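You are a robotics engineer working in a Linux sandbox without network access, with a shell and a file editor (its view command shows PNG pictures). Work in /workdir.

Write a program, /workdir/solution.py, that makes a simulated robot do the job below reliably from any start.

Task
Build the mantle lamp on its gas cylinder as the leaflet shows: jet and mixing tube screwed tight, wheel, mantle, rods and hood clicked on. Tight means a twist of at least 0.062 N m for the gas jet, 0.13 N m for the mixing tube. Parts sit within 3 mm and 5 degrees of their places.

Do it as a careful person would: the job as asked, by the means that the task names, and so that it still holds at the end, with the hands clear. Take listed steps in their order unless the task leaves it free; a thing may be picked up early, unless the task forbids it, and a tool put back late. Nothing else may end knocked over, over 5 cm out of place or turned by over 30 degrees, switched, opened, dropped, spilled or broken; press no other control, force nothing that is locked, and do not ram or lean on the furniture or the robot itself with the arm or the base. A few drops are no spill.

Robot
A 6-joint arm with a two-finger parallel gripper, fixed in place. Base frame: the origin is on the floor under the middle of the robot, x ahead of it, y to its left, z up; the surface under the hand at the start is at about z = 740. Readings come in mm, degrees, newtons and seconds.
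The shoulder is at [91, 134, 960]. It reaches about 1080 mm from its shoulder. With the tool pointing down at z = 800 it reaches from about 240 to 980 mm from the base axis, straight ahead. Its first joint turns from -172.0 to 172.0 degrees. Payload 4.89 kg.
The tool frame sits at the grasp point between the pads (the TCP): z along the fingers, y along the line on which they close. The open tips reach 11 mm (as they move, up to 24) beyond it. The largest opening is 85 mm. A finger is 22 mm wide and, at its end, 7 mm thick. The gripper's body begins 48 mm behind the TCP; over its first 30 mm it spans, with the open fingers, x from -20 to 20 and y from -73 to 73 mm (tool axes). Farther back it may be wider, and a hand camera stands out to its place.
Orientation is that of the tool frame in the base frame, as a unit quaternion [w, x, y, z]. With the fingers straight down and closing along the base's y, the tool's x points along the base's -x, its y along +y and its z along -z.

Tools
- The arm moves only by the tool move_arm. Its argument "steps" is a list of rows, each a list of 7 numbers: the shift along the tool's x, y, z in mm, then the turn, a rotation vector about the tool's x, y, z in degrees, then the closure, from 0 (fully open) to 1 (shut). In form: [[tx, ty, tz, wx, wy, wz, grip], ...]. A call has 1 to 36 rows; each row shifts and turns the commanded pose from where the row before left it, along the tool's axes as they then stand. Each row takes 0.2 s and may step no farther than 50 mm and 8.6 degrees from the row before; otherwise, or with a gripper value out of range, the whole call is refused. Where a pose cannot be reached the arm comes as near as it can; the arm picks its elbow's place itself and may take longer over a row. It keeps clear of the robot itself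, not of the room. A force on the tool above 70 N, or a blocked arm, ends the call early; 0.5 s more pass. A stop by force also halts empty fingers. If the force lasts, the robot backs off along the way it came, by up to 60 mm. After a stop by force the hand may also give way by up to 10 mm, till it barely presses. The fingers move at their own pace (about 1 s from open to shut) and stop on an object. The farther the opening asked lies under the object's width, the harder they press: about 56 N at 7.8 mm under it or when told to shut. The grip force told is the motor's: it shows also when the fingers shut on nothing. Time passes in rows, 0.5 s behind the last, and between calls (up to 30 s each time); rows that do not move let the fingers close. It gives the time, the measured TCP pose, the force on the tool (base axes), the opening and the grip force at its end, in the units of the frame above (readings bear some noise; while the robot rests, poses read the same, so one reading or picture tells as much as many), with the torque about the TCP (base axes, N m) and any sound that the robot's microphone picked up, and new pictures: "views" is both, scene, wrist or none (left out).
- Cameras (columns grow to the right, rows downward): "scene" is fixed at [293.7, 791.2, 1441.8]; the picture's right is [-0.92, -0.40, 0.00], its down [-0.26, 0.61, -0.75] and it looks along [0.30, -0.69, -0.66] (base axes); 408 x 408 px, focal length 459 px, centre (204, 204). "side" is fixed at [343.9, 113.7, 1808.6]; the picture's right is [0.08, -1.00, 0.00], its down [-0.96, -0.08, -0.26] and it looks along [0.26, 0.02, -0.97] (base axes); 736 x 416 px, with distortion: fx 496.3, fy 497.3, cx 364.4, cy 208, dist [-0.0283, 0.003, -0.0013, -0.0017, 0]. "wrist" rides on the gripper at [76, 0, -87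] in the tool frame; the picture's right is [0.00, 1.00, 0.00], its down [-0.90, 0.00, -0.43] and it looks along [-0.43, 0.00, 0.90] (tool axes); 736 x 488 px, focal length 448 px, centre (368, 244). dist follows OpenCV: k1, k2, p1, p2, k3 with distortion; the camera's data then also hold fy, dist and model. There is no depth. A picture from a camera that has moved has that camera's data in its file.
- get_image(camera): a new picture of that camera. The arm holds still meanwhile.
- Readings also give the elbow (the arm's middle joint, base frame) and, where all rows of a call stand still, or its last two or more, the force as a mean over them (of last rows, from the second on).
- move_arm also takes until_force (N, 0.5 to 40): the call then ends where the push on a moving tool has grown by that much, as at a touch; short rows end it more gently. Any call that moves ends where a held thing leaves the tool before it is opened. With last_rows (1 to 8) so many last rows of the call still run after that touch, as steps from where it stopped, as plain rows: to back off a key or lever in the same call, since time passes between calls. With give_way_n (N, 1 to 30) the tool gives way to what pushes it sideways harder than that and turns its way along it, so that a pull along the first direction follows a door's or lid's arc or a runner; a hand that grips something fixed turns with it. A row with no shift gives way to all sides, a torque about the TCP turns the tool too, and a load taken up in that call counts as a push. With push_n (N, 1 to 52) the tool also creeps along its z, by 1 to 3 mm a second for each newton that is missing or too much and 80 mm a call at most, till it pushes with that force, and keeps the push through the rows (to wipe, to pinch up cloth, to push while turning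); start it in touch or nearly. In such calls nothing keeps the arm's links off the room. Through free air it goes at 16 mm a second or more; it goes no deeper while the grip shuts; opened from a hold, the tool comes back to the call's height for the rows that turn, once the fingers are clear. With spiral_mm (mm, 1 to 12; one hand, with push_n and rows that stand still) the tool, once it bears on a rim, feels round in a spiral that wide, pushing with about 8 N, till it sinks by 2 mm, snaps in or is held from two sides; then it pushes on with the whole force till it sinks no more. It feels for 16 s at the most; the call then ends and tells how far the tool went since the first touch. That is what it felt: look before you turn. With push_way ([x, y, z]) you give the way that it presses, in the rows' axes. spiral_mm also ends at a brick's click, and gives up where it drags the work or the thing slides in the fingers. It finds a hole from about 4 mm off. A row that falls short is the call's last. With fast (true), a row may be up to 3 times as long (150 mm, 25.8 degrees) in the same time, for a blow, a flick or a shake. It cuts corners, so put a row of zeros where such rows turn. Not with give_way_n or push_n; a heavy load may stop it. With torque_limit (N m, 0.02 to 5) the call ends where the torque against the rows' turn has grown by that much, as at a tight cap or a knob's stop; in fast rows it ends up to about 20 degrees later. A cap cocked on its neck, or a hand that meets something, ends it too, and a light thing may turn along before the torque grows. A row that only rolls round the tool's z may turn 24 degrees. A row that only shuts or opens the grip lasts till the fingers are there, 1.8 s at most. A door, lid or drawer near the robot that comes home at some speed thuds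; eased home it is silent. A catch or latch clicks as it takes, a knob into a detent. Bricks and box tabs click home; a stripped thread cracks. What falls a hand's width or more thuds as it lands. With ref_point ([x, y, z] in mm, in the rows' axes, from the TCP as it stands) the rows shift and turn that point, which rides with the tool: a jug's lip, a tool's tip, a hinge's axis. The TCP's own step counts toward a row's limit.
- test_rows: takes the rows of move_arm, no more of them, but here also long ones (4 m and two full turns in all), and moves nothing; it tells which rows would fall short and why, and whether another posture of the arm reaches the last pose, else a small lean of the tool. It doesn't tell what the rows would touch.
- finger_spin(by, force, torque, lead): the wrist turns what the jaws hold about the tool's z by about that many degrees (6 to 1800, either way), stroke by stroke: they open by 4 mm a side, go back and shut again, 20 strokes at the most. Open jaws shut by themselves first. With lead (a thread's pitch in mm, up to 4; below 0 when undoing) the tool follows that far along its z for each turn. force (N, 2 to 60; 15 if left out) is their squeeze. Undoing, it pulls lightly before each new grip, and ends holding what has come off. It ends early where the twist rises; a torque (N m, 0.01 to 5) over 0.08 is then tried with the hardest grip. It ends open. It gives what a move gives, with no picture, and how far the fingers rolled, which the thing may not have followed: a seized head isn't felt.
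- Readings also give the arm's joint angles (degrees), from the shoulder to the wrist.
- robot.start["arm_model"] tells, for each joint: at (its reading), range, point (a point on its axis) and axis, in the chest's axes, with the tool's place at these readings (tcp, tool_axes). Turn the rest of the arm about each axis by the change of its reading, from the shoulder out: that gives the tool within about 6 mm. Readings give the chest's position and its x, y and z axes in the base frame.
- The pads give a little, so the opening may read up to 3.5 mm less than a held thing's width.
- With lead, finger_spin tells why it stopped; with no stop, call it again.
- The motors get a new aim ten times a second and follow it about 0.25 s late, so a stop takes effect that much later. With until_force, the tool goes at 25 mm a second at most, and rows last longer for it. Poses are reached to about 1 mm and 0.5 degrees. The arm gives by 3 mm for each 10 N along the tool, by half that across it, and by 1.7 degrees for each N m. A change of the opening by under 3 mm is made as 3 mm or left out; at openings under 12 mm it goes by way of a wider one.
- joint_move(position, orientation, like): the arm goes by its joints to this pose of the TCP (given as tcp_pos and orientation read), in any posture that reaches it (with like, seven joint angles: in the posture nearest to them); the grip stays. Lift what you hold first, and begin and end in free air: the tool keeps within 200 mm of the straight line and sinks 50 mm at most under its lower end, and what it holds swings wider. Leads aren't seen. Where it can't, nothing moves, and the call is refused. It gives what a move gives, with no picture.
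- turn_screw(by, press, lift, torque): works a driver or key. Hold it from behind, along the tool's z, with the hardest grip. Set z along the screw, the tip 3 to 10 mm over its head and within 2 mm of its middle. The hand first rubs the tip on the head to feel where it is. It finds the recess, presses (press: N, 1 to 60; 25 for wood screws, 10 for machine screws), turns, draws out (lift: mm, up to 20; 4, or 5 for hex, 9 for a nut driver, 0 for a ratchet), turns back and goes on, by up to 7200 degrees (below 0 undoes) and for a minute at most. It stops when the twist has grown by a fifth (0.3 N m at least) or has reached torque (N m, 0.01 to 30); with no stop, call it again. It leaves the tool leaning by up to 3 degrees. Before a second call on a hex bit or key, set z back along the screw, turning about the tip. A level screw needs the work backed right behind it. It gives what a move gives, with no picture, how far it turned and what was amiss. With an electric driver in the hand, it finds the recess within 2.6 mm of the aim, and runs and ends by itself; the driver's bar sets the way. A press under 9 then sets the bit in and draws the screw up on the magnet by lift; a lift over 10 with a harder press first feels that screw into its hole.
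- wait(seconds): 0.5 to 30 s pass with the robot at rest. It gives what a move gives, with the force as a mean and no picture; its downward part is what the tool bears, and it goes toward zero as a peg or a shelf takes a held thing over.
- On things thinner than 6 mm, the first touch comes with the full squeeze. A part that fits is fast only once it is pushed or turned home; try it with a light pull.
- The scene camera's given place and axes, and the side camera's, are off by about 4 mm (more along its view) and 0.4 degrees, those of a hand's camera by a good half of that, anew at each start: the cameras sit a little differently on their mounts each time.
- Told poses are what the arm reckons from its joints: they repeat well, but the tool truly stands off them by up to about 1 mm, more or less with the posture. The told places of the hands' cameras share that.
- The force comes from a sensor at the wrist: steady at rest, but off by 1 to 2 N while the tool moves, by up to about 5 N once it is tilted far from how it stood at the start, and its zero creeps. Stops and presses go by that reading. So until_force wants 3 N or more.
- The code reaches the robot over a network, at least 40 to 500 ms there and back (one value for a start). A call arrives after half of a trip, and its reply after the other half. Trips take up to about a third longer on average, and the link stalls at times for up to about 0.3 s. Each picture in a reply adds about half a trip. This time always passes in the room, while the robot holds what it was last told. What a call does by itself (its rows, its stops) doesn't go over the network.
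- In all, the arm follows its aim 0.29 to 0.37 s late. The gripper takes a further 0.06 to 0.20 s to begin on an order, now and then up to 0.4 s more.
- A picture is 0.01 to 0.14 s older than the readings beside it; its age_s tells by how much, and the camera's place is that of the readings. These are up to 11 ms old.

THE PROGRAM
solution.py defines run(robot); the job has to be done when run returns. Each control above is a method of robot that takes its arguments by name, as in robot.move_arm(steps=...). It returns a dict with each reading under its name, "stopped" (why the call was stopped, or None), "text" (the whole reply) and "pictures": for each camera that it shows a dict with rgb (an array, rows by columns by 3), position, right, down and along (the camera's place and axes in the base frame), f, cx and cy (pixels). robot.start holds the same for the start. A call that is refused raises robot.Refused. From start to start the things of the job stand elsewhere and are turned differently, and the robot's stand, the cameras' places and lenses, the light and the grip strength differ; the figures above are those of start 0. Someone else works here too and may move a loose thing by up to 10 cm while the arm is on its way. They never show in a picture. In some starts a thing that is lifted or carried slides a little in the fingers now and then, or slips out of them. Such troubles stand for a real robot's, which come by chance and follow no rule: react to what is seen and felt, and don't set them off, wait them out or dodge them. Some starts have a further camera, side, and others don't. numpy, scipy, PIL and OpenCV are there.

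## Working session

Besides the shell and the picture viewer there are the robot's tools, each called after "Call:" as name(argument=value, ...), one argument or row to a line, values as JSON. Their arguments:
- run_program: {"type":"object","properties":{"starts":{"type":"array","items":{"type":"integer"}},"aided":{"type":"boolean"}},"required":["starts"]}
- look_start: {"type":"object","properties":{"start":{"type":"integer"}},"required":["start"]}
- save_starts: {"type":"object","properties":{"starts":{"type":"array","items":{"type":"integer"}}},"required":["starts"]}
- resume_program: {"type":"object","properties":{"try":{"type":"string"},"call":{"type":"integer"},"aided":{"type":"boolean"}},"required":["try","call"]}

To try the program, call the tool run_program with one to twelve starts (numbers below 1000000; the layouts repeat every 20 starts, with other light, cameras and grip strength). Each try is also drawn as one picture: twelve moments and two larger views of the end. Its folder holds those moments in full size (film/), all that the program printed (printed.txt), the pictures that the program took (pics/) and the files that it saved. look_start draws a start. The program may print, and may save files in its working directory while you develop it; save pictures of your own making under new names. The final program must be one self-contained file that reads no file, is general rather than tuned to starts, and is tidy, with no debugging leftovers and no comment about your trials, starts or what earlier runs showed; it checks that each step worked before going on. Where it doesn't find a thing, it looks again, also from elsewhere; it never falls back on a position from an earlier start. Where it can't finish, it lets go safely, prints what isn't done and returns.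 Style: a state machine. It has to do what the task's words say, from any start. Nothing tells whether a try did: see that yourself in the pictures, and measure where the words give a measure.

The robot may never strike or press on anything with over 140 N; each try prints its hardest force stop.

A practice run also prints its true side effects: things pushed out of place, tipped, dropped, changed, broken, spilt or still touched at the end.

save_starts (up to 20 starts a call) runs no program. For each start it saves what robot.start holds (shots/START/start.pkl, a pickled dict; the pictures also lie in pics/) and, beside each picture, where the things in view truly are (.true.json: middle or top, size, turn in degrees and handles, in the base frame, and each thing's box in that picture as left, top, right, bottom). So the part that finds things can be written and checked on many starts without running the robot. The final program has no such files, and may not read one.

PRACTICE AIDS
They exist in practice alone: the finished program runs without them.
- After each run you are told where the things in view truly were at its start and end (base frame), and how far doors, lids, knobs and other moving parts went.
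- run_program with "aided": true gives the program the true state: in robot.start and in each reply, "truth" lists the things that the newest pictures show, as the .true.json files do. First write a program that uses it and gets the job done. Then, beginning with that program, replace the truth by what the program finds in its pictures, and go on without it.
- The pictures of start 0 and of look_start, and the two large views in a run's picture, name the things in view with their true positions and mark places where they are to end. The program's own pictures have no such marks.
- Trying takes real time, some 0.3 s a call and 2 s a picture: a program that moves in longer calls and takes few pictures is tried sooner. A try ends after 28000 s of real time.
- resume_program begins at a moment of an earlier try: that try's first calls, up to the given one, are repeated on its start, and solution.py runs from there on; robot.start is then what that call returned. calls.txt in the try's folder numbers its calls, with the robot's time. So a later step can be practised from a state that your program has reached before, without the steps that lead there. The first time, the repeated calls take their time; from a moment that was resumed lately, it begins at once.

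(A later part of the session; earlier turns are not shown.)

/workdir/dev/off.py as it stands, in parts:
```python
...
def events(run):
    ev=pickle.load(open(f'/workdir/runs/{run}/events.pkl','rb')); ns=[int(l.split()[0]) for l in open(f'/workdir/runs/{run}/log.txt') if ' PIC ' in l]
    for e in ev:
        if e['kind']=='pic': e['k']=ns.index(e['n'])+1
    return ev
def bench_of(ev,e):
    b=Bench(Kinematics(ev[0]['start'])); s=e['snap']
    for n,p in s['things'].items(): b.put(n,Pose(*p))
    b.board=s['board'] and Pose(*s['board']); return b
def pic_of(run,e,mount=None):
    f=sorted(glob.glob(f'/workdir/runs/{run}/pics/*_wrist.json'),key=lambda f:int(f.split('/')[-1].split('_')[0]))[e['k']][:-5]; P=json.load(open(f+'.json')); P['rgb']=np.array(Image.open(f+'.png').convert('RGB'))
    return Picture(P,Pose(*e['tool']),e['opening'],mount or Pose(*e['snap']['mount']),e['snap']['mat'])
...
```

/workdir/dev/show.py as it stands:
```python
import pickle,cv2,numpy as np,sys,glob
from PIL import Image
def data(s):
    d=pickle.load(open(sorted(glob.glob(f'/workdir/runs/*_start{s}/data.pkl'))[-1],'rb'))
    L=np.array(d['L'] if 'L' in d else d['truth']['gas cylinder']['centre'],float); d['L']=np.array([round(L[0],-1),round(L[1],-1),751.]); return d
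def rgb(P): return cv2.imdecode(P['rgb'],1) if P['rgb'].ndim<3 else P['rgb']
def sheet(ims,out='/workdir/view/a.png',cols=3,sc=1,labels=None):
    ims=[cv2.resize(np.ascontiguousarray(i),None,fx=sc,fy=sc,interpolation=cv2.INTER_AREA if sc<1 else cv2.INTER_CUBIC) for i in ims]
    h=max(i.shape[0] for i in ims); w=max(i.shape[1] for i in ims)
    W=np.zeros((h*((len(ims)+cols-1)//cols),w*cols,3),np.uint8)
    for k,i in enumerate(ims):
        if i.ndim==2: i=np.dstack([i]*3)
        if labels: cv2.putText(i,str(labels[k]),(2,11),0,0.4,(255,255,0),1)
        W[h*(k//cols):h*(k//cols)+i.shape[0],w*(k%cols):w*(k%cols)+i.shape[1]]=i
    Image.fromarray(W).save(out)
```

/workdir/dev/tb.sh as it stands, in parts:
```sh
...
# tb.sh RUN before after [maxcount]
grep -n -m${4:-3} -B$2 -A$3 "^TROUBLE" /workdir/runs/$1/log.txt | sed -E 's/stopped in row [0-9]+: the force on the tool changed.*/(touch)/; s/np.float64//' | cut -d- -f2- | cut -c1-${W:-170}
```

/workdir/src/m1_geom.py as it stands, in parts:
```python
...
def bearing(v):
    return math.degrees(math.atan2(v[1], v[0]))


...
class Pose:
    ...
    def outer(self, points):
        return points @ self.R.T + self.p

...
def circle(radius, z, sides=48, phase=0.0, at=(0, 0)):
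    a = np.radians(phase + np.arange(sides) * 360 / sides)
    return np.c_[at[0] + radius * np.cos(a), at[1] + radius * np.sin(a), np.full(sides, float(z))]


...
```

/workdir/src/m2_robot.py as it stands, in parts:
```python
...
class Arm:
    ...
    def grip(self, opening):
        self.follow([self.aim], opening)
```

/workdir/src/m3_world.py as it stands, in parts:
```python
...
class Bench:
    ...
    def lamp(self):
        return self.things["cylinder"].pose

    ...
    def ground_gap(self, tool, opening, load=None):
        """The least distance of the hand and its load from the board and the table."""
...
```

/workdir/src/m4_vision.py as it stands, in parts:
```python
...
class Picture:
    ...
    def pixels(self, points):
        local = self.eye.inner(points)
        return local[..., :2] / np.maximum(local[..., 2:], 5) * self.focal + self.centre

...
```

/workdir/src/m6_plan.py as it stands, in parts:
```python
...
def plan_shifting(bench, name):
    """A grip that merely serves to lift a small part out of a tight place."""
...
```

Call:
run_program(
  starts=[1,3,4,11,12,13,14,15,16,17,18,19],
  aided=true,
)

```text
start 1: the program ran to its end; ended at 964 s after 291 calls; force stops 0; side effects: none; picture: runs/024_start1/film.png
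truly, at the start (base frame, mm): lamp dish middle [807.0, 441.0, 758.0], turned -180.0 degrees; spacer ring middle [724.0, 293.0, 756.0], turned -16.0 degrees; air sleeve middle [651.0, 121.0, 757.0], turned 68.0 degrees; lamp glass middle [819.0, 125.0, 799.0], turned -179.0 degrees; valve wheel middle [689.0, 380.0, 765.0], turned -90.0 degrees; gas jet middle [745.0, 144.0, 756.0], turned -105.0 degrees; mixing tube middle [700.0, 220.0, 773.0], turned -90.0 degrees; lamp mantle middle [721.0, -74.0, 765.0], turned -50.0 degrees; guard rod middle [715.0, 570.0, 799.0], turned -90.0 degrees; guard rod middle [715.0, 530.0, 799.0], turned -90.0 degrees; guard rod middle [715.0, 490.0, 799.0], turned -90.0 degrees; guard rod middle [715.0, 450.0, 799.0], turned -90.0 degrees; lamp hood middle [855.0, -35.0, 771.0], turned -90.0 degrees
truly, at the end (base frame, mm): lamp dish middle [841.0, 270.0, 880.0], turned 90.0 degrees; spacer ring middle [841.0, 270.0, 885.0], turned 9.0 degrees; air sleeve middle [840.0, 270.0, 910.0], turned 70.0 degrees; lamp glass middle [841.0, 269.0, 925.0], turned -178.0 degrees; valve wheel middle [759.0, 270.0, 861.0], turned -90.0 degrees; gas jet middle [840.0, 270.0, 903.0], turned 162.0 degrees; mixing tube middle [840.0, 270.0, 912.0], turned -58.0 degrees; lamp mantle middle [840.0, 270.0, 948.0], turned -89.0 degrees; guard rod middle [805.0, 235.0, 925.0], turned -105.0 degrees; guard rod middle [805.0, 305.0, 925.0], turned -180.0 degrees; guard rod middle [876.0, 305.0, 925.0], turned -86.0 degrees; guard rod middle [876.0, 235.0, 925.0], turned -88.0 degrees; lamp hood middle [841.0, 270.0, 986.0], turned -61.0 degrees; gas cylinder middle [839.0, 270.0, 826.0], turned -90.0 degrees; mantle lamp board middle [785.0, 270.0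, 758.0], turned -90.0 degrees
t 963.5 calls 291 left 0

start 3: the program ran to its end; ended at 838 s after 291 calls; force stops 0; side effects: none; picture: runs/024_start3/film.png
truly, at the start (base frame, mm): lamp dish middle [705.0, 628.0, 758.0], turned -102.0 degrees; spacer ring middle [595.0, 310.0, 756.0], turned -90.0 degrees; air sleeve middle [545.0, 205.0, 757.0], turned 172.0 degrees; lamp glass middle [762.0, 104.0, 799.0], turned -56.0 degrees; valve wheel middle [589.0, 380.0, 765.0], turned -90.0 degrees; gas jet middle [515.0, 93.0, 756.0], turned 138.0 degrees; mixing tube middle [600.0, 220.0, 773.0], turned -90.0 degrees; lamp mantle middle [898.0, -15.0, 754.0], turned 173.0 degrees; guard rod middle [615.0, 570.0, 799.0], turned -90.0 degrees; guard rod middle [615.0, 530.0, 799.0], turned -90.0 degrees; guard rod middle [615.0, 490.0, 799.0], turned -90.0 degrees; guard rod middle [615.0, 450.0, 799.0], turned -90.0 degrees; lamp hood middle [642.0, -65.0, 771.0], turned 132.0 degrees
truly, at the end (base frame, mm): lamp dish middle [740.0, 270.0, 880.0], turned -180.0 degrees; spacer ring middle [740.0, 270.0, 885.0], turned -112.0 degrees; air sleeve middle [740.0, 270.0, 910.0], turned 156.0 degrees; lamp glass middle [741.0, 270.0, 925.0], turned -26.0 degrees; valve wheel middle [659.0, 270.0, 861.0], turned -90.0 degrees; gas jet middle [740.0, 270.0, 903.0], turned 108.0 degrees; mixing tube middle [740.0, 270.0, 912.0], turned -57.0 degrees; lamp mantle middle [740.0, 270.0, 948.0], turned 84.0 degrees; guard rod middle [776.0, 235.0, 925.0], turned -126.0 degrees; guard rod middle [705.0, 235.0, 925.0], turned -150.0 degrees; guard rod middle [705.0, 305.0, 925.0], turned -179.0 degrees; guard rod middle [776.0,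 305.0, 925.0], turned -150.0 degrees; lamp hood middle [740.0, 270.0, 986.0], turned 162.0 degrees; gas cylinder middle [739.0, 270.0, 826.0], turned -90.0 degrees; mantle lamp board middle [685.0, 270.0, 758.0], turned -90.0 degrees
t 837.6 calls 291 left 0

start 4: the program ran to its end; ended at 945 s after 356 calls; force stops 0; side effects: none; picture: runs/024_start4/film.png
truly, at the start (base frame, mm): lamp dish middle [700.0, 427.0, 758.0], turned 158.0 degrees; spacer ring middle [539.0, 221.0, 756.0], turned 61.0 degrees; air sleeve middle [493.0, 71.0, 757.0], turned 59.0 degrees; lamp glass middle [634.0, 6.0, 799.0], turned 80.0 degrees; valve wheel middle [539.0, 280.0, 765.0], turned -90.0 degrees; gas jet middle [565.0, -69.0, 756.0], turned 0.0 degrees; mixing tube middle [577.0, 145.0, 763.0], turned 21.0 degrees; lamp mantle middle [610.0, -85.0, 765.0], turned -78.0 degrees; guard rod middle [565.0, 470.0, 799.0], turned -90.0 degrees; guard rod middle [565.0, 430.0, 799.0], turned -90.0 degrees; guard rod middle [565.0, 390.0, 799.0], turned -90.0 degrees; guard rod middle [565.0, 350.0, 799.0], turned -90.0 degrees; lamp hood middle [663.0, -179.0, 771.0], turned 0.0 degrees; mantle lamp board middle [635.0, 170.0, 758.0], turned -90.0 degrees; gas cylinder middle [689.0, 170.0, 826.0], turned -90.0 degrees
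truly, at the end (base frame, mm): lamp dish middle [691.0, 170.0, 880.0], turned 90.0 degrees; spacer ring middle [690.0, 170.0, 885.0], turned 13.0 degrees; air sleeve middle [690.0, 170.0, 910.0], turned 61.0 degrees; lamp glass middle [691.0, 170.0, 925.0], turned 93.0 degrees; valve wheel middle [609.0, 170.0, 861.0], turned -90.0 degrees; gas jet middle [690.0, 170.0, 903.0], turned 92.0 degrees; mixing tube middle [690.0, 170.0, 912.0], turned -169.0 degrees; lamp mantle middle [690.0, 170.0, 948.0], turned -166.0 degrees; guard rod middle [726.0, 134.0, 925.0], turned -135.0 degrees; guard rod middle [655.0, 134.0, 925.0], turned -150.0 degrees; guard rod middle [655.0, 205.0, 925.0], turned 180.0 degrees; guard rod middle [726.0, 205.0, 925.0], turned -150.0 degrees; lamp hood middle [691.0, 170.0, 986.0], turned 34.0 degrees; gas cylinder middle [689.0, 170.0, 826.0], turned -90.0 degrees; mantle lamp board middle [635.0, 170.0, 758.0], turned -90.0 degrees
t 944.8 calls 356 left 0

start 11: the program ran to its end; ended at 894 s after 314 calls; force stops 0; side effects: none; picture: runs/024_start11/film.png
truly, at the start (base frame, mm): lamp dish middle [840.0, 402.0, 758.0], turned -4.0 degrees; spacer ring middle [699.0, 147.0, 756.0], turned 8.0 degrees; air sleeve middle [639.0, -14.0, 757.0], turned 34.0 degrees; lamp glass middle [777.0, -40.0, 799.0], turned -161.0 degrees; valve wheel middle [689.0, 230.0, 765.0], turned -90.0 degrees; gas jet middle [647.0, -72.0, 756.0], turned -35.0 degrees; mixing tube middle [696.0, 90.0, 763.0], turned 32.0 degrees; lamp mantle middle [743.0, -209.0, 764.0], turned 15.0 degrees; guard rod middle [715.0, 420.0, 799.0], turned -90.0 degrees; guard rod middle [715.0, 380.0, 799.0], turned -90.0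 degrees; guard rod middle [715.0, 340.0, 799.0], turned -90.0 degrees; guard rod middle [715.0, 300.0, 799.0], turned -90.0 degrees; lamp hood middle [864.0, -245.0, 771.0], turned -61.0 degrees
truly, at the end (base frame, mm): lamp dish middle [840.0, 120.0, 880.0], turned 0.0 degrees; spacer ring middle [840.0, 120.0, 885.0], turned 22.0 degrees; air sleeve middle [840.0, 120.0, 910.0], turned 45.0 degrees; lamp glass middle [840.0, 120.0, 925.0], turned -144.0 degrees; valve wheel middle [759.0, 120.0, 861.0], turned -90.0 degrees; gas jet middle [840.0, 120.0, 903.0], turned 60.0 degrees; mixing tube middle [840.0, 120.0, 912.0], turned -168.0 degrees; lamp mantle middle [840.0, 120.0, 948.0], turned 165.0 degrees; guard rod middle [875.0, 84.0, 925.0], turned -135.0 degrees; guard rod middle [804.0, 85.0, 925.0], turned -150.0 degrees; guard rod middle [805.0, 155.0, 925.0], turned -180.0 degrees; guard rod middle [875.0, 155.0, 925.0], turned -150.0 degrees; lamp hood middle [840.0, 120.0, 986.0], turned -29.0 degrees; gas cylinder middle [839.0, 120.0, 826.0], turned -90.0 degrees; mantle lamp board middle [785.0, 120.0, 758.0], turned -90.0 degrees
t 893.7 calls 314 left 0

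start 12: the program ran to its end; ended at 960 s after 323 calls; force stops 0; side effects: none; picture: runs/024_start12/film.png
truly, at the start (base frame, mm): lamp dish middle [612.0, 515.0, 758.0], turned -74.0 degrees; spacer ring middle [495.0, 260.0, 756.0], turned -90.0 degrees; air sleeve middle [444.0, 110.0, 757.0], turned -83.0 degrees; lamp glass middle [589.0, 53.0, 799.0], turned 145.0 degrees; valve wheel middle [489.0, 330.0, 765.0], turned -90.0 degrees; gas jet middle [479.0, 170.0, 756.0], turned 62.0 degrees; mixing tube middle [527.0, 177.0, 763.0], turned -69.0 degrees; lamp mantle middle [501.0, -169.0, 758.0], turned -135.0 degrees; guard rod middle [515.0, 520.0, 799.0], turned -90.0 degrees; guard rod middle [515.0, 480.0, 799.0], turned -90.0 degrees; guard rod middle [515.0, 440.0, 799.0], turned -90.0 degrees; guard rod middle [515.0, 400.0, 799.0], turned -90.0 degrees; lamp hood middle [622.0, -171.0, 769.0], turned -176.0 degrees; gas cylinder middle [639.0, 220.0, 826.0], turned -90.0 degrees; mantle lamp board middle [585.0, 220.0, 758.0], turned -90.0 degrees
truly, at the end (base frame, mm): lamp dish middle [640.0, 220.0, 880.0], turned 180.0 degrees; spacer ring middle [640.0, 220.0, 885.0], turned -109.0 degrees; air sleeve middle [640.0, 220.0, 910.0], turned -75.0 degrees; lamp glass middle [641.0, 219.0, 925.0], turned 130.0 degrees; valve wheel middle [559.0, 220.0, 861.0], turned -90.0 degrees; gas jet middle [640.0, 220.0, 903.0], turned 135.0 degrees; mixing tube middle [640.0, 220.0, 912.0], turned -52.0 degrees; lamp mantle middle [640.0, 220.0, 948.0], turned -109.0 degrees; guard rod middle [605.0, 185.0, 925.0], turned -120.0 degrees; guard rod middle [605.0, 256.0, 925.0], turned -180.0 degrees; guard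 rod middle [676.0, 255.0, 925.0], turned -150.0 degrees; guard rod middle [676.0, 184.0, 925.0], turned -179.0 degrees; lamp hood middle [640.0, 220.0, 986.0], turned -133.0 degrees; gas cylinder middle [639.0, 220.0, 826.0], turned -90.0 degrees; mantle lamp board middle [585.0, 220.0, 758.0], turned -90.0 degrees
t 959.7 calls 323 left 0

start 13: the program ran to its end; ended at 917 s after 285 calls; force stops 0; side effects: none; picture: runs/024_start13/film.png
truly, at the start (base frame, mm): lamp dish middle [636.0, 463.0, 758.0], turned 116.0 degrees; spacer ring middle [512.0, 326.0, 756.0], turned 151.0 degrees; air sleeve middle [473.0, 101.0, 757.0], turned 14.0 degrees; lamp glass middle [645.0, 105.0, 799.0], turned -90.0 degrees; valve wheel middle [489.0, 380.0, 765.0], turned -90.0 degrees; gas jet middle [571.0, 126.0, 756.0], turned -52.0 degrees; mixing tube middle [522.0, 180.0, 763.0], turned -72.0 degrees; lamp mantle middle [727.0, -36.0, 764.0], turned 165.0 degrees; guard rod middle [515.0, 570.0, 799.0], turned -90.0 degrees; guard rod middle [515.0, 530.0, 799.0], turned -90.0 degrees; guard rod middle [515.0, 490.0, 799.0], turned -90.0 degrees; guard rod middle [515.0, 450.0, 799.0], turned -90.0 degrees; lamp hood middle [621.0, -82.0, 771.0], turned 165.0 degrees
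truly, at the end (base frame, mm): lamp dish middle [640.0, 270.0, 880.0], turned 90.0 degrees; spacer ring middle [640.0, 270.0, 885.0], turned 147.0 degrees; air sleeve middle [640.0, 271.0, 910.0], turned -16.0 degrees; lamp glass middle [640.0, 270.0, 925.0], turned -89.0 degrees; valve wheel middle [559.0, 270.0, 861.0], turned -90.0 degrees; gas jet middle [640.0, 270.0, 903.0], turned -30.0 degrees; mixing tube middle [640.0, 270.0, 912.0], turned -54.0 degrees; lamp mantle middle [640.0, 270.0, 948.0], turned -150.0 degrees; guard rod middle [676.0, 234.0, 925.0], turned -135.0 degrees; guard rod middle [605.0, 234.0, 925.0], turned -150.0 degrees; guard rod middle [605.0, 305.0, 925.0], turned -180.0 degrees; guard rod middle [676.0, 305.0, 925.0], turned -150.0 degrees; lamp hood middle [640.0, 270.0, 986.0], turned -161.0 degrees; gas cylinder middle [639.0, 270.0, 826.0], turned -90.0 degrees; mantle lamp board middle [585.0, 270.0, 758.0], turned -90.0 degrees
t 917.3 calls 285 left 0

start 14: the program ran to its end; ended at 890 s after 323 calls; force stops 0; side effects: none; picture: runs/024_start14/film.png
truly, at the start (base frame, mm): lamp dish middle [718.0, 316.0, 758.0], turned -113.0 degrees; spacer ring middle [595.0, 160.0, 756.0], turned -90.0 degrees; air sleeve middle [530.0, -132.0, 757.0], turned 98.0 degrees; lamp glass middle [745.0, -45.0, 799.0], turned -90.0 degrees; valve wheel middle [589.0, 230.0, 765.0], turned -90.0 degrees; gas jet middle [521.0, -185.0, 756.0], turned 136.0 degrees; mixing tube middle [625.0, 106.0, 763.0], turned 139.0 degrees; lamp mantle middle [589.0, -185.0, 764.0], turned -118.0 degrees; guard rod middle [615.0, 420.0, 799.0], turned -90.0 degrees; guard rod middle [615.0, 380.0, 799.0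], turned -90.0 degrees; guard rod middle [615.0, 340.0, 799.0], turned -90.0 degrees; guard rod middle [615.0, 300.0, 799.0], turned -90.0 degrees; lamp hood middle [742.0, -206.0, 771.0], turned -128.0 degrees
truly, at the end (base frame, mm): lamp dish middle [741.0, 120.0, 880.0], turned 180.0 degrees; spacer ring middle [740.0, 120.0, 885.0], turned -104.0 degrees; air sleeve middle [740.0, 120.0, 910.0], turned 131.0 degrees; lamp glass middle [740.0, 120.0, 925.0], turned -77.0 degrees; valve wheel middle [659.0, 120.0, 861.0], turned -90.0 degrees; gas jet middle [740.0, 120.0, 903.0], turned -153.0 degrees; mixing tube middle [740.0, 120.0, 912.0], turned -55.0 degrees; lamp mantle middle [740.0, 120.0, 948.0], turned -165.0 degrees; guard rod middle [776.0, 85.0, 925.0], turned -135.0 degrees; guard rod middle [705.0, 85.0, 925.0], turned -150.0 degrees; guard rod middle [705.0, 156.0, 925.0], turned -179.0 degrees; guard rod middle [776.0, 155.0, 925.0], turned -150.0 degrees; lamp hood middle [741.0, 120.0, 986.0], turned -99.0 degrees; gas cylinder middle [739.0, 120.0, 826.0], turned -90.0 degrees; mantle lamp board middle [685.0, 120.0, 758.0], turned -90.0 degrees
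t 890.5 calls 323 left 0

start 15: the program ran to its end; ended at 437 s after 145 calls; force stops 0; side effects: none; picture: runs/024_start15/film.png
truly, at the start (base frame, mm): lamp dish middle [800.0, 441.0, 758.0], turned -112.0 degrees; spacer ring middle [645.0, 310.0, 756.0], turned -90.0 degrees; air sleeve middle [603.0, 211.0, 757.0], turned 163.0 degrees; lamp glass middle [636.0, 77.0, 799.0], turned -70.0 degrees; valve wheel middle [639.0, 380.0, 765.0], turned -90.0 degrees; gas jet middle [555.0, 228.0, 745.0], turned 150.0 degrees; mixing tube middle [657.0, 183.0, 763.0], turned -10.0 degrees; lamp mantle middle [616.0, -60.0, 764.0], turned 172.0 degrees; guard rod middle [665.0, 570.0, 799.0], turned -90.0 degrees; guard rod middle [665.0, 530.0, 799.0], turned -90.0 degrees; guard rod middle [665.0, 490.0, 799.0], turned -90.0 degrees; guard rod middle [665.0, 450.0, 799.0], turned -90.0 degrees; lamp hood middle [826.0, -58.0, 771.0], turned -136.0 degrees; gas cylinder middle [789.0, 270.0, 826.0], turned -90.0 degrees
truly, at the end (base frame, mm): lamp dish middle [790.0, 270.0, 880.0], turned 180.0 degrees; spacer ring middle [790.0, 270.0, 885.0], turned -72.0 degrees; air sleeve middle [603.0, 211.0, 757.0], turned 163.0 degrees; lamp glass middle [636.0, 77.0, 799.0], turned -70.0 degrees; valve wheel middle [709.0, 270.0, 861.0], turned -90.0 degrees; gas jet middle [555.0, 228.0, 745.0], turned 150.0 degrees; mixing tube middle [657.0, 183.0, 763.0], turned -10.0 degrees; lamp mantle middle [616.0, -60.0, 764.0], turned 172.0 degrees; guard rod middle [665.0, 570.0, 799.0], turned -90.0 degrees; guard rod middle [665.0, 530.0, 799.0], turned -90.0 degrees; guard rod middle [665.0, 490.0, 799.0], turned -90.0 degrees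; guard rod middle [665.0, 450.0, 799.0], turned -90.0 degrees; lamp hood middle [826.0, -58.0, 771.0], turned -136.0 degrees; gas cylinder middle [789.0, 270.0, 826.0], turned -90.0 degrees; mantle lamp board middle [735.0, 270.0, 758.0], turned -90.0 degrees
jet: the fingers met something on their way in
jet: the fingers met something on their way in
jet: the fingers met something on their way in
jet: the fingers met something on their way in
jet: the fingers met something on their way in
jet: the fingers met something on their way in
jet: the fingers met something on their way in
jet: the fingers met something on their way in
jet: the fingers met something on their way in
jet: the fingers met something on their way in
jet: the fingers met something on their way in
jet: the fingers met something on their way in
jet: the fingers met something on their way in
jet: the fingers met something on their way in
Not done: jet, tube, sleeve, mantle, rod 0, rod 1, rod 2, rod 3, glass, hood
t 437.1 calls 145 left 10

start 16: the program ran to its end; ended at 885 s after 324 calls; force stops 0; side effects: none; picture: runs/024_start16/film.png
truly, at the start (base frame, mm): lamp dish middle [682.0, 507.0, 758.0], turned -84.0 degrees; spacer ring middle [551.0, 238.0, 756.0], turned -149.0 degrees; air sleeve middle [485.0, 196.0, 757.0], turned -118.0 degrees; lamp glass middle [689.0, 119.0, 799.0], turned -100.0 degrees; valve wheel middle [539.0, 380.0, 765.0], turned -90.0 degrees; gas jet middle [510.0, 307.0, 756.0], turned -97.0 degrees; mixing tube middle [548.0, 187.0, 763.0], turned -2.0 degrees; lamp mantle middle [582.0, -4.0, 764.0], turned -142.0 degrees; guard rod middle [565.0, 570.0, 799.0], turned -90.0 degrees; guard rod middle [565.0, 530.0,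 799.0], turned -90.0 degrees; guard rod middle [565.0, 490.0, 799.0], turned -90.0 degrees; guard rod middle [565.0, 450.0, 799.0], turned -90.0 degrees; lamp hood middle [709.0, -87.0, 771.0], turned -103.0 degrees
truly, at the end (base frame, mm): lamp dish middle [690.0, 270.0, 880.0], turned -90.0 degrees; spacer ring middle [690.0, 271.0, 885.0], turned -177.0 degrees; air sleeve middle [690.0, 270.0, 910.0], turned -124.0 degrees; lamp glass middle [690.0, 270.0, 925.0], turned -101.0 degrees; valve wheel middle [609.0, 270.0, 861.0], turned -90.0 degrees; gas jet middle [690.0, 270.0, 903.0], turned -120.0 degrees; mixing tube middle [690.0, 270.0, 912.0], turned 165.0 degrees; lamp mantle middle [690.0, 270.0, 948.0], turned -61.0 degrees; guard rod middle [726.0, 305.0, 925.0], turned -119.0 degrees; guard rod middle [725.0, 235.0, 925.0], turned 180.0 degrees; guard rod middle [655.0, 235.0, 925.0], turned -149.0 degrees; guard rod middle [655.0, 306.0, 925.0], turned -180.0 degrees; lamp hood middle [690.0, 270.0, 986.0], turned -66.0 degrees; gas cylinder middle [689.0, 270.0, 826.0], turned -90.0 degrees; mantle lamp board middle [635.0, 270.0, 758.0], turned -90.0 degrees
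t 885.1 calls 324 left 0

start 17: the program ran to its end; ended at 1005 s after 331 calls; force stops 0; side effects: none; picture: runs/024_start17/film.png
truly, at the start (base frame, mm): lamp dish middle [834.0, 397.0, 758.0], turned 19.0 degrees; spacer ring middle [717.0, 112.0, 756.0], turned -115.0 degrees; air sleeve middle [656.0, -43.0, 757.0], turned 6.0 degrees; lamp glass middle [855.0, -68.0, 799.0], turned 141.0 degrees; valve wheel middle [689.0, 230.0, 765.0], turned -90.0 degrees; gas jet middle [649.0, -76.0, 756.0], turned -71.0 degrees; mixing tube middle [724.0, 33.0, 763.0], turned -16.0 degrees; lamp mantle middle [773.0, -284.0, 753.0], turned -81.0 degrees; guard rod middle [715.0, 420.0, 799.0], turned -90.0 degrees; guard rod middle [715.0, 380.0, 799.0], turned -90.0 degrees; guard rod middle [715.0, 340.0, 799.0], turned -90.0 degrees; guard rod middle [715.0, 300.0, 799.0], turned -90.0 degrees; lamp hood middle [896.0, -206.0, 771.0], turned 177.0 degrees
truly, at the end (base frame, mm): lamp dish middle [840.0, 120.0, 880.0], turned 0.0 degrees; spacer ring middle [840.0, 120.0, 885.0], turned -114.0 degrees; air sleeve middle [840.0, 121.0, 910.0], turned 23.0 degrees; lamp glass middle [841.0, 121.0, 925.0], turned 155.0 degrees; valve wheel middle [759.0, 120.0, 861.0], turned -90.0 degrees; gas jet middle [840.0, 120.0, 903.0], turned -165.0 degrees; mixing tube middle [840.0, 120.0, 912.0], turned 162.0 degrees; lamp mantle middle [840.0, 120.0, 948.0], turned -165.0 degrees; guard rod middle [875.0, 85.0, 925.0], turned -135.0 degrees; guard rod middle [804.0, 85.0, 925.0], turned -150.0 degrees; guard rod middle [805.0, 156.0, 925.0], turned -180.0 degrees; guard rod middle [875.0, 156.0, 925.0], turned -150.0 degrees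; lamp hood middle [840.0, 120.0, 986.0], turned -154.0 degrees; gas cylinder middle [839.0, 120.0, 826.0], turned -90.0 degrees; mantle lamp board middle [785.0, 120.0, 758.0], turned -90.0 degrees
t 1005.4 calls 331 left 0

start 18: the program ran to its end; ended at 996 s after 320 calls; force stops 0; side effects: none; picture: runs/024_start18/film.png
truly, at the start (base frame, mm): lamp dish middle [605.0, 286.0, 758.0], turned 102.0 degrees; spacer ring middle [496.0, 72.0, 756.0], turned -131.0 degrees; air sleeve middle [408.0, -83.0, 753.0], turned -21.0 degrees; lamp glass middle [617.0, -46.0, 799.0], turned -108.0 degrees; valve wheel middle [489.0, 230.0, 765.0], turned -90.0 degrees; gas jet middle [458.0, -71.0, 756.0], turned 131.0 degrees; mixing tube middle [503.0, 16.0, 763.0], turned -115.0 degrees; lamp mantle middle [545.0, -302.0, 753.0], turned -94.0 degrees; guard rod middle [515.0, 420.0, 799.0], turned -90.0 degrees; guard rod middle [515.0, 380.0, 799.0], turned -90.0 degrees; guard rod middle [515.0, 340.0, 799.0], turned -90.0 degrees; guard rod middle [515.0, 300.0, 799.0], turned -90.0 degrees; lamp hood middle [658.0, -225.0, 771.0], turned 14.0 degrees; gas cylinder middle [639.0, 120.0, 826.0], turned -90.0 degrees; mantle lamp board middle [585.0, 120.0, 758.0], turned -90.0 degrees
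truly, at the end (base frame, mm): lamp dish middle [640.0, 120.0, 880.0], turned 91.0 degrees; spacer ring middle [640.0, 120.0, 885.0], turned -126.0 degrees; air sleeve middle [640.0, 120.0, 910.0], turned 26.0 degrees; lamp glass middle [641.0, 120.0, 925.0], turned -93.0 degrees; valve wheel middle [559.0, 120.0, 861.0], turned -90.0 degrees; gas jet middle [640.0, 120.0, 903.0], turned 105.0 degrees; mixing tube middle [640.0, 120.0, 912.0], turned 163.0 degrees; guard rod middle [676.0, 85.0, 925.0], turned -125.0 degrees; guard rod middle [605.0, 84.0, 925.0], turned -150.0 degrees; guard rod middle [604.0, 155.0, 925.0], turned 180.0 degrees; guard rod middle [675.0, 156.0, 925.0], turned -150.0 degrees; lamp hood middle [640.0, 120.0, 986.0], turned 48.0 degrees; gas cylinder middle [639.0, 120.0, 826.0], turned -90.0 degrees; mantle lamp board middle [585.0, 120.0, 758.0], turned -90.0 degrees
glass: the fingers did not close on the glass as they should
glass: the part is no longer where it was
t 996.3 calls 320 left 0

start 19: the program ran to its end; ended at 833 s after 284 calls; force stops 0; side effects: none; picture: runs/024_start19/film.png
truly, at the start (base frame, mm): lamp dish middle [712.0, 309.0, 758.0], turned 87.0 degrees; spacer ring middle [605.0, 139.0, 756.0], turned 25.0 degrees; air sleeve middle [525.0, 164.0, 757.0], turned -14.0 degrees; lamp glass middle [745.0, -45.0, 799.0], turned -90.0 degrees; valve wheel middle [589.0, 230.0, 765.0], turned -90.0 degrees; gas jet middle [562.0, 267.0, 756.0], turned -67.0 degrees; mixing tube middle [600.0, 70.0, 773.0], turned -90.0 degrees; lamp mantle middle [801.0, -135.0, 765.0], turned 68.0 degrees; guard rod middle [615.0, 420.0, 799.0], turned -90.0 degrees; guard rod middle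 [615.0, 380.0, 799.0], turned -90.0 degrees; guard rod middle [615.0, 340.0, 799.0], turned -90.0 degrees; guard rod middle [615.0, 300.0, 799.0], turned -90.0 degrees; lamp hood middle [749.0, -240.0, 771.0], turned 98.0 degrees
truly, at the end (base frame, mm): lamp dish middle [740.0, 120.0, 880.0], turned 0.0 degrees; spacer ring middle [740.0, 120.0, 885.0], turned 51.0 degrees; air sleeve middle [740.0, 120.0, 910.0], turned -14.0 degrees; lamp glass middle [740.0, 120.0, 925.0], turned -71.0 degrees; valve wheel middle [659.0, 120.0, 861.0], turned -90.0 degrees; gas jet middle [740.0, 120.0, 903.0], turned -135.0 degrees; mixing tube middle [740.0, 120.0, 912.0], turned -103.0 degrees; lamp mantle middle [740.0, 120.0, 948.0], turned -165.0 degrees; guard rod middle [705.0, 85.0, 925.0], turned -105.0 degrees; guard rod middle [705.0, 155.0, 925.0], turned -180.0 degrees; guard rod middle [776.0, 155.0, 925.0], turned -165.0 degrees; guard rod middle [776.0, 84.0, 925.0], turned 180.0 degrees; lamp hood middle [740.0, 120.0, 986.0], turned 131.0 degrees; gas cylinder middle [739.0, 120.0, 826.0], turned -90.0 degrees; mantle lamp board middle [685.0, 120.0, 758.0], turned -90.0 degrees
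t 832.8 calls 284 left 0
```

```bash
cd /workdir && grep -n -A22 "^FIND_PART jet" runs/024_start15/log.txt | head -42 | sed -E 's/stopped in row [0-9]+: the force on the tool changed.*/(touch)/' | cut -c1-170; echo; grep -A14 "^SET_ON mantle" runs/024_start18/log.txt | cut -c1-150 | grep -v "^  [0-9]"; grep -A7 "^CHECK mantle" runs/024_start18/log.txt | cut -c1-150| grep -v "^  [0-9]"; grep -h "MOVED\|SLID" runs/024_*/log.txt; grep -c "^CHECK" runs/024_*/log.txt | tr '\n' ' '; grep -h "    check" runs/024_*/log.txt | awk '{print $2}' | sort -n | head -8 | tr '\n' ' '
```

```text
109:FIND_PART jet (call 69) 
110-  70 t187 move9  p[552.4 326.  876.2] F[ 0.2 -0.1  1.1] w84.6 PIC 
111-    truth [555.0, 228.0, 745.0] tilt 90 yaw 150.0 truth-belief [-0.6 -0.7  0.5]
112-  71 t189 move7  p[551.4 132.4 874.3] F[-0.4  0.   1. ] w84.6 PIC 
113-    truth [555.0, 228.0, 745.0] tilt 90 yaw 150.0 truth-belief [-0.6 -0.7  0.5]
114-SHIFT_PART jet (call 71) 
115-  72 t194 move10  p[548.3 230.3 819. ] F[-0.2  0.1  1.2] w28.9 PIC 
116-    truth [555.0, 228.0, 745.0] tilt 90 yaw 150.0 truth-belief [-0.1 -0.5  0.3]
117-  73 t198 move11 {'until_force': 6} p[549.9 231.2 774.5] F[-0.6 -0.2  1.8] w28.9  STOP (touch)
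118-  74 t199 move2  p[547.6 231.2 819.2] F[-0.6  0.2  0.4] w28.9  
119-TROUBLE the fingers met something on their way in
120:FIND_PART jet (call 74) 
121-  75 t202 move8  p[551.6 325.9 874.7] F[-0.6 -0.1  0.5] w85.0 PIC 
122-    truth [555.0, 228.0, 745.0] tilt 90 yaw 150.0 truth-belief [-0.1 -0.5  0.3]
123-  76 t204 move7  p[552.9 131.8 874.2] F[-0.3  1.   0.4] w85.0 PIC 
124-    truth [555.0, 228.0, 745.0] tilt 90 yaw 150.0 truth-belief [-0.1 -0.5  0.3]
125-SHIFT_PART jet (call 76) 
126-  77 t209 move10  p[551.5 229.7 819.4] F[-0.2 -0.7  1.4] w29.2 PIC 
127-    truth [555.0, 228.0, 745.0] tilt 90 yaw 150.0 truth-belief [-0.4 -0.4  0.8]
128-  78 t212 move12 {'until_force': 6} p[551.7 229.6 774.2] F[-0.7 -0.1  1.3] w29.2  STOP (touch)
129-  79 t214 move2  p[551.6 228.8 818.7] F[-1.  -0.1  0. ] w29.2  
130-TROUBLE the fingers met something on their way in
131:FIND_PART jet (call 79) 
132-  80 t216 move8  p[552.6 326.6 874.5] F[ 0.  -0.9  0.6] w85.0 PIC 
133-    truth [555.0, 228.0, 745.0] tilt 90 yaw 150.0 truth-belief [-0.4 -0.4  0.8]
134-  81 t219 move7  p[552.  131.7 875. ] F[-0.7  0.3  0.8] w85.0 PIC 
135-    truth [555.0, 228.0, 745.0] tilt 90 yaw 150.0 truth-belief [-0.4 -0.4  0.8]
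136-SHIFT_PART jet (call 81) 
137-  82 t224 move10  p[551.3 228.8 819.8] F[-0.7 -0.6  1.3] w28.9 PIC 
138-    truth [555.0, 228.0, 745.0] tilt 90 yaw 150.0 truth-belief [-0.1 -0.6  0.4]
139-  83 t227 move12 {'until_force': 6} p[552.  229.2 774.2] F[-1.1 -0.1  2. ] w28.9  STOP (touch)
140-  84 t228 move2  p[551.1 230.1 819.3] F[-0.8  0.   0.1] w29.2  
141-TROUBLE the fingers met something on their way in
142:FIND_PART jet (call 84) 
143-  85 t231 move10  p[509.9 314.7 874.8] F[ 0.4 -0.5  0.7] w84.6 PIC 
144-    truth [555.0, 228.0, 745.0] tilt 90 yaw 150.0 truth-belief [-0.1 -0.6  0.4]
145-  86 t234 move8  p[645.2 192.9 875.6] F[-0.5  0.5  0.8] w84.6 PIC 
146-    truth [555.0, 228.0, 745.0] tilt 90 yaw 150.0 truth-belief [-0.1 -0.6  0.4]
147-SHIFT_PART jet (call 86) 
148-  87 t241 move19  p[548.3 230.9 819.6] F[-1.  -0.4  1.2] w29.2 PIC 
149-    truth [555.0, 228.0, 745.0] tilt 90 yaw 150.0 truth-belief [ 0.2 -0.8  0.3]
150-  88 t244 move12 {'until_force': 6} p[549.1 231.3 774.3] F[-1.  -0.5  2.1] w29.2  STOP (touch)

SET_ON mantle (call 166) 
    truth [640.0, 118.0, 967.0] tilt 1 yaw -164.0 truth-belief [ 1.3 -1.1 -0.8]
    SLID [ 0.  -0.  -2.9] 0.3
    truth [640.0, 121.0, 963.0] tilt 0 yaw -165.0 truth-belief [-0.3  0.7 -2.8]
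    after lower h=2.4
    after press h=1.2
CHECK mantle (call 177) 
    truth [640.0, 120.0, 948.0] tilt 0 yaw -164.0 truth-belief [-0.1  0.1 -1.1]
    truth [640.0, 120.0, 948.0] tilt 0 yaw -164.0 truth-belief [-0.1  0.1 -1.1]
    check 0.86 [-0.1  0.2  0.5] 0.3
FIND_PART rod 0 (call 179) 
    SLID [ 0.7 -0.  -2.5] 0.1
    SLID [ 0.3 -0.   0.1] -3.3
    SLID [2.8 0.  0. ] -0.1
    SLID [-0.8 -0.   0.4] -5.9
    SLID [ 0.2 -0.   0.1] 2.9
    SLID [-0.2  0.   0.1] -3.3
    SLID [ 0.  -0.  -2.9] 0.3
    SLID [ 0.6  0.  -2.5] 0.1
    SLID [-0.1  0.   2.9] 1.0
    SLID [ 2.9  0.  -0.1] 2.2
    SLID [-0.1  0.  -0.2] -3.0
    SLID [0.5 0.  3.3] -1.4
    SLID [-0.1  0.   2.9] 0.2
    MOVED hood [ 663.3 -180.3  771.9] [ 664.3 -180.2  770.4]
    SLID [-0.4  0.   0. ] -3.0
    SLID [-0.6  0.   0.5] 3.4
runs/024_start1/log.txt:13 runs/024_start11/log.txt:13 runs/024_start12/log.txt:13 runs/024_start13/log.txt:13 runs/024_start14/log.txt:13 runs/024_start15/log.txt:3 runs/024_start16/log.txt:13 runs/024_start17/log.txt:13 runs/024_start18/log.txt:13 runs/024_start19/log.txt:13 runs/024_start3/log.txt:14 runs/024_start4/log.txt:13 0.54 0.55 0.56 0.63 0.64 0.64 0.64 0.65 
```

View /workdir/runs/024_start18/film.png

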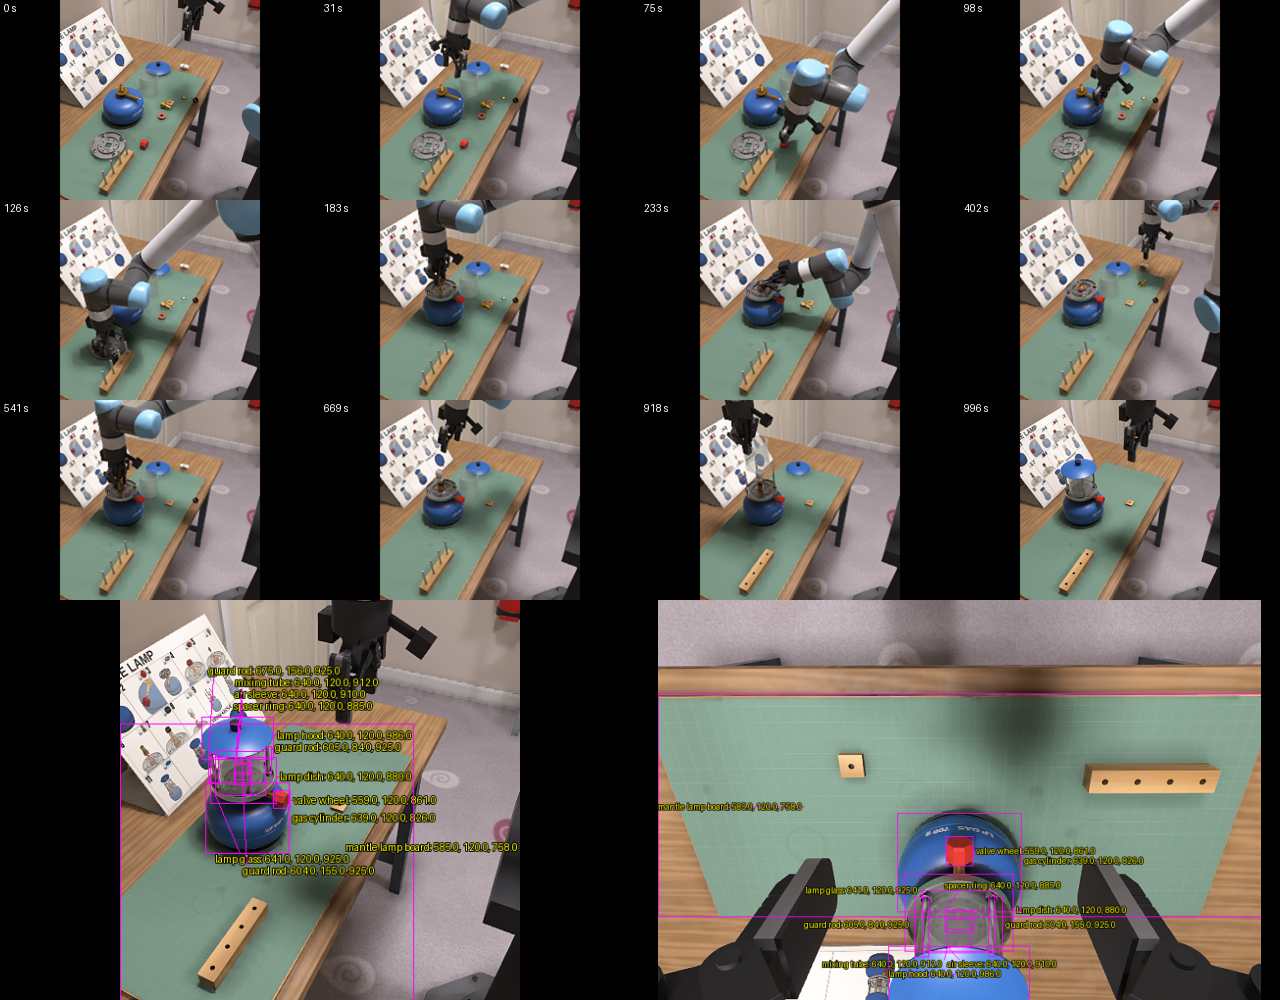

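```bash
cd /workdir/dev && cat > g4.py <<'EOF'
from off import *
for s in (1,3,4,11,12,13,14,15,16,17,18,19):
    ev=events(f'024_start{s}'); e=[e for e in ev if e['kind']=='state' and e['state']=='FIND_PART'][0]; b=bench_of(ev,e)
    L=np.round(b.lamp.p,-1); print(s,(b.board.p-L+(55,0,0))[:2],round(bearing(b.board.R[:,0]),2),(b.lamp.p-L)[:2],round(b.lamp.p[2],1),end=' | ')
run='024_start15'; ev=events(run); e=[e for e in ev if e['kind']=='state' and e['state']=='SHIFT_PART'][0]; b=bench_of(ev,e)
pl=plan_shifting(b,'jet'); print('\n',pl.grip,pl.cost,pl.tool.p,pl.tool.R, b.ground_gap(pl.tool,pl.grip.opening))
P=[x for x in ev if x['kind']=='pic' and x['step']=='jet'][:3]; ims=[]
for x in P:
    p=pic_of(run,x); u=np.clip(p.pixels(b.things['jet'].middle).astype(int),70,np.array(p.size)-70); im=p.rgb.astype(np.uint8).copy()
    edge=b.board.outer(np.array([(-170,y,0) for y in range(-120,60,4)],float))
    for q in p.pixels(edge): cv2.circle(im,tuple(np.round(q).astype(int)),0,(255,0,255),-1)
    ims.append(im[u[1]-70:u[1]+70,u[0]-70:u[0]+70])
sheet(ims,cols=3,sc=2.6)
EOF
python g4.py
```

```text
1 [ 0.57 -0.28] -0.02 [-0.14 -0.07] 750.9 | 3 [0.84 0.04] -0.14 [-0.23 -0.09] 750.9 | 4 [ 0.59 -1.12] -0.04 [ 0.96 -0.61] 752.0 | 11 [ 0.16 -0.39] 0.02 [0.2  0.44] 750.9 | 12 [ 0.52 -0.52] -0.04 [-0.11  0.  ] 751.2 | 13 [ 0.35 -0.98] 0.03 [0.28 0.06] 751.0 | 14 [ 0.08 -0.9 ] -0.09 [-0.05 -0.57] 751.2 | 15 [0.56 0.34] -0.0 [-0.24  0.73] 750.7 | 16 [-0.25 -1.2 ] -0.08 [-0.34 -0.23] 751.1 | 17 [ 0.68 -0.2 ] -0.0 [0.12 0.25] 750.9 | 18 [-0.13 -0.13] -0.04 [-0.05 -0.01] 752.0 | 19 [0.56 0.37] 0.02 [0.57 0.89] 751.8 | 
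 Grip(slant=0, along=0, sink=0, aside=0, width=np.float64(20.07716813526853), opening=np.float64(29.07716813526853)) 4.70903391526466 [548.45 230.74 764.02] [[-0.94  0.33  0.  ]
 [ 0.33  0.94  0.  ]
 [ 0.    0.   -1.  ]] -0.5688135757155521
```

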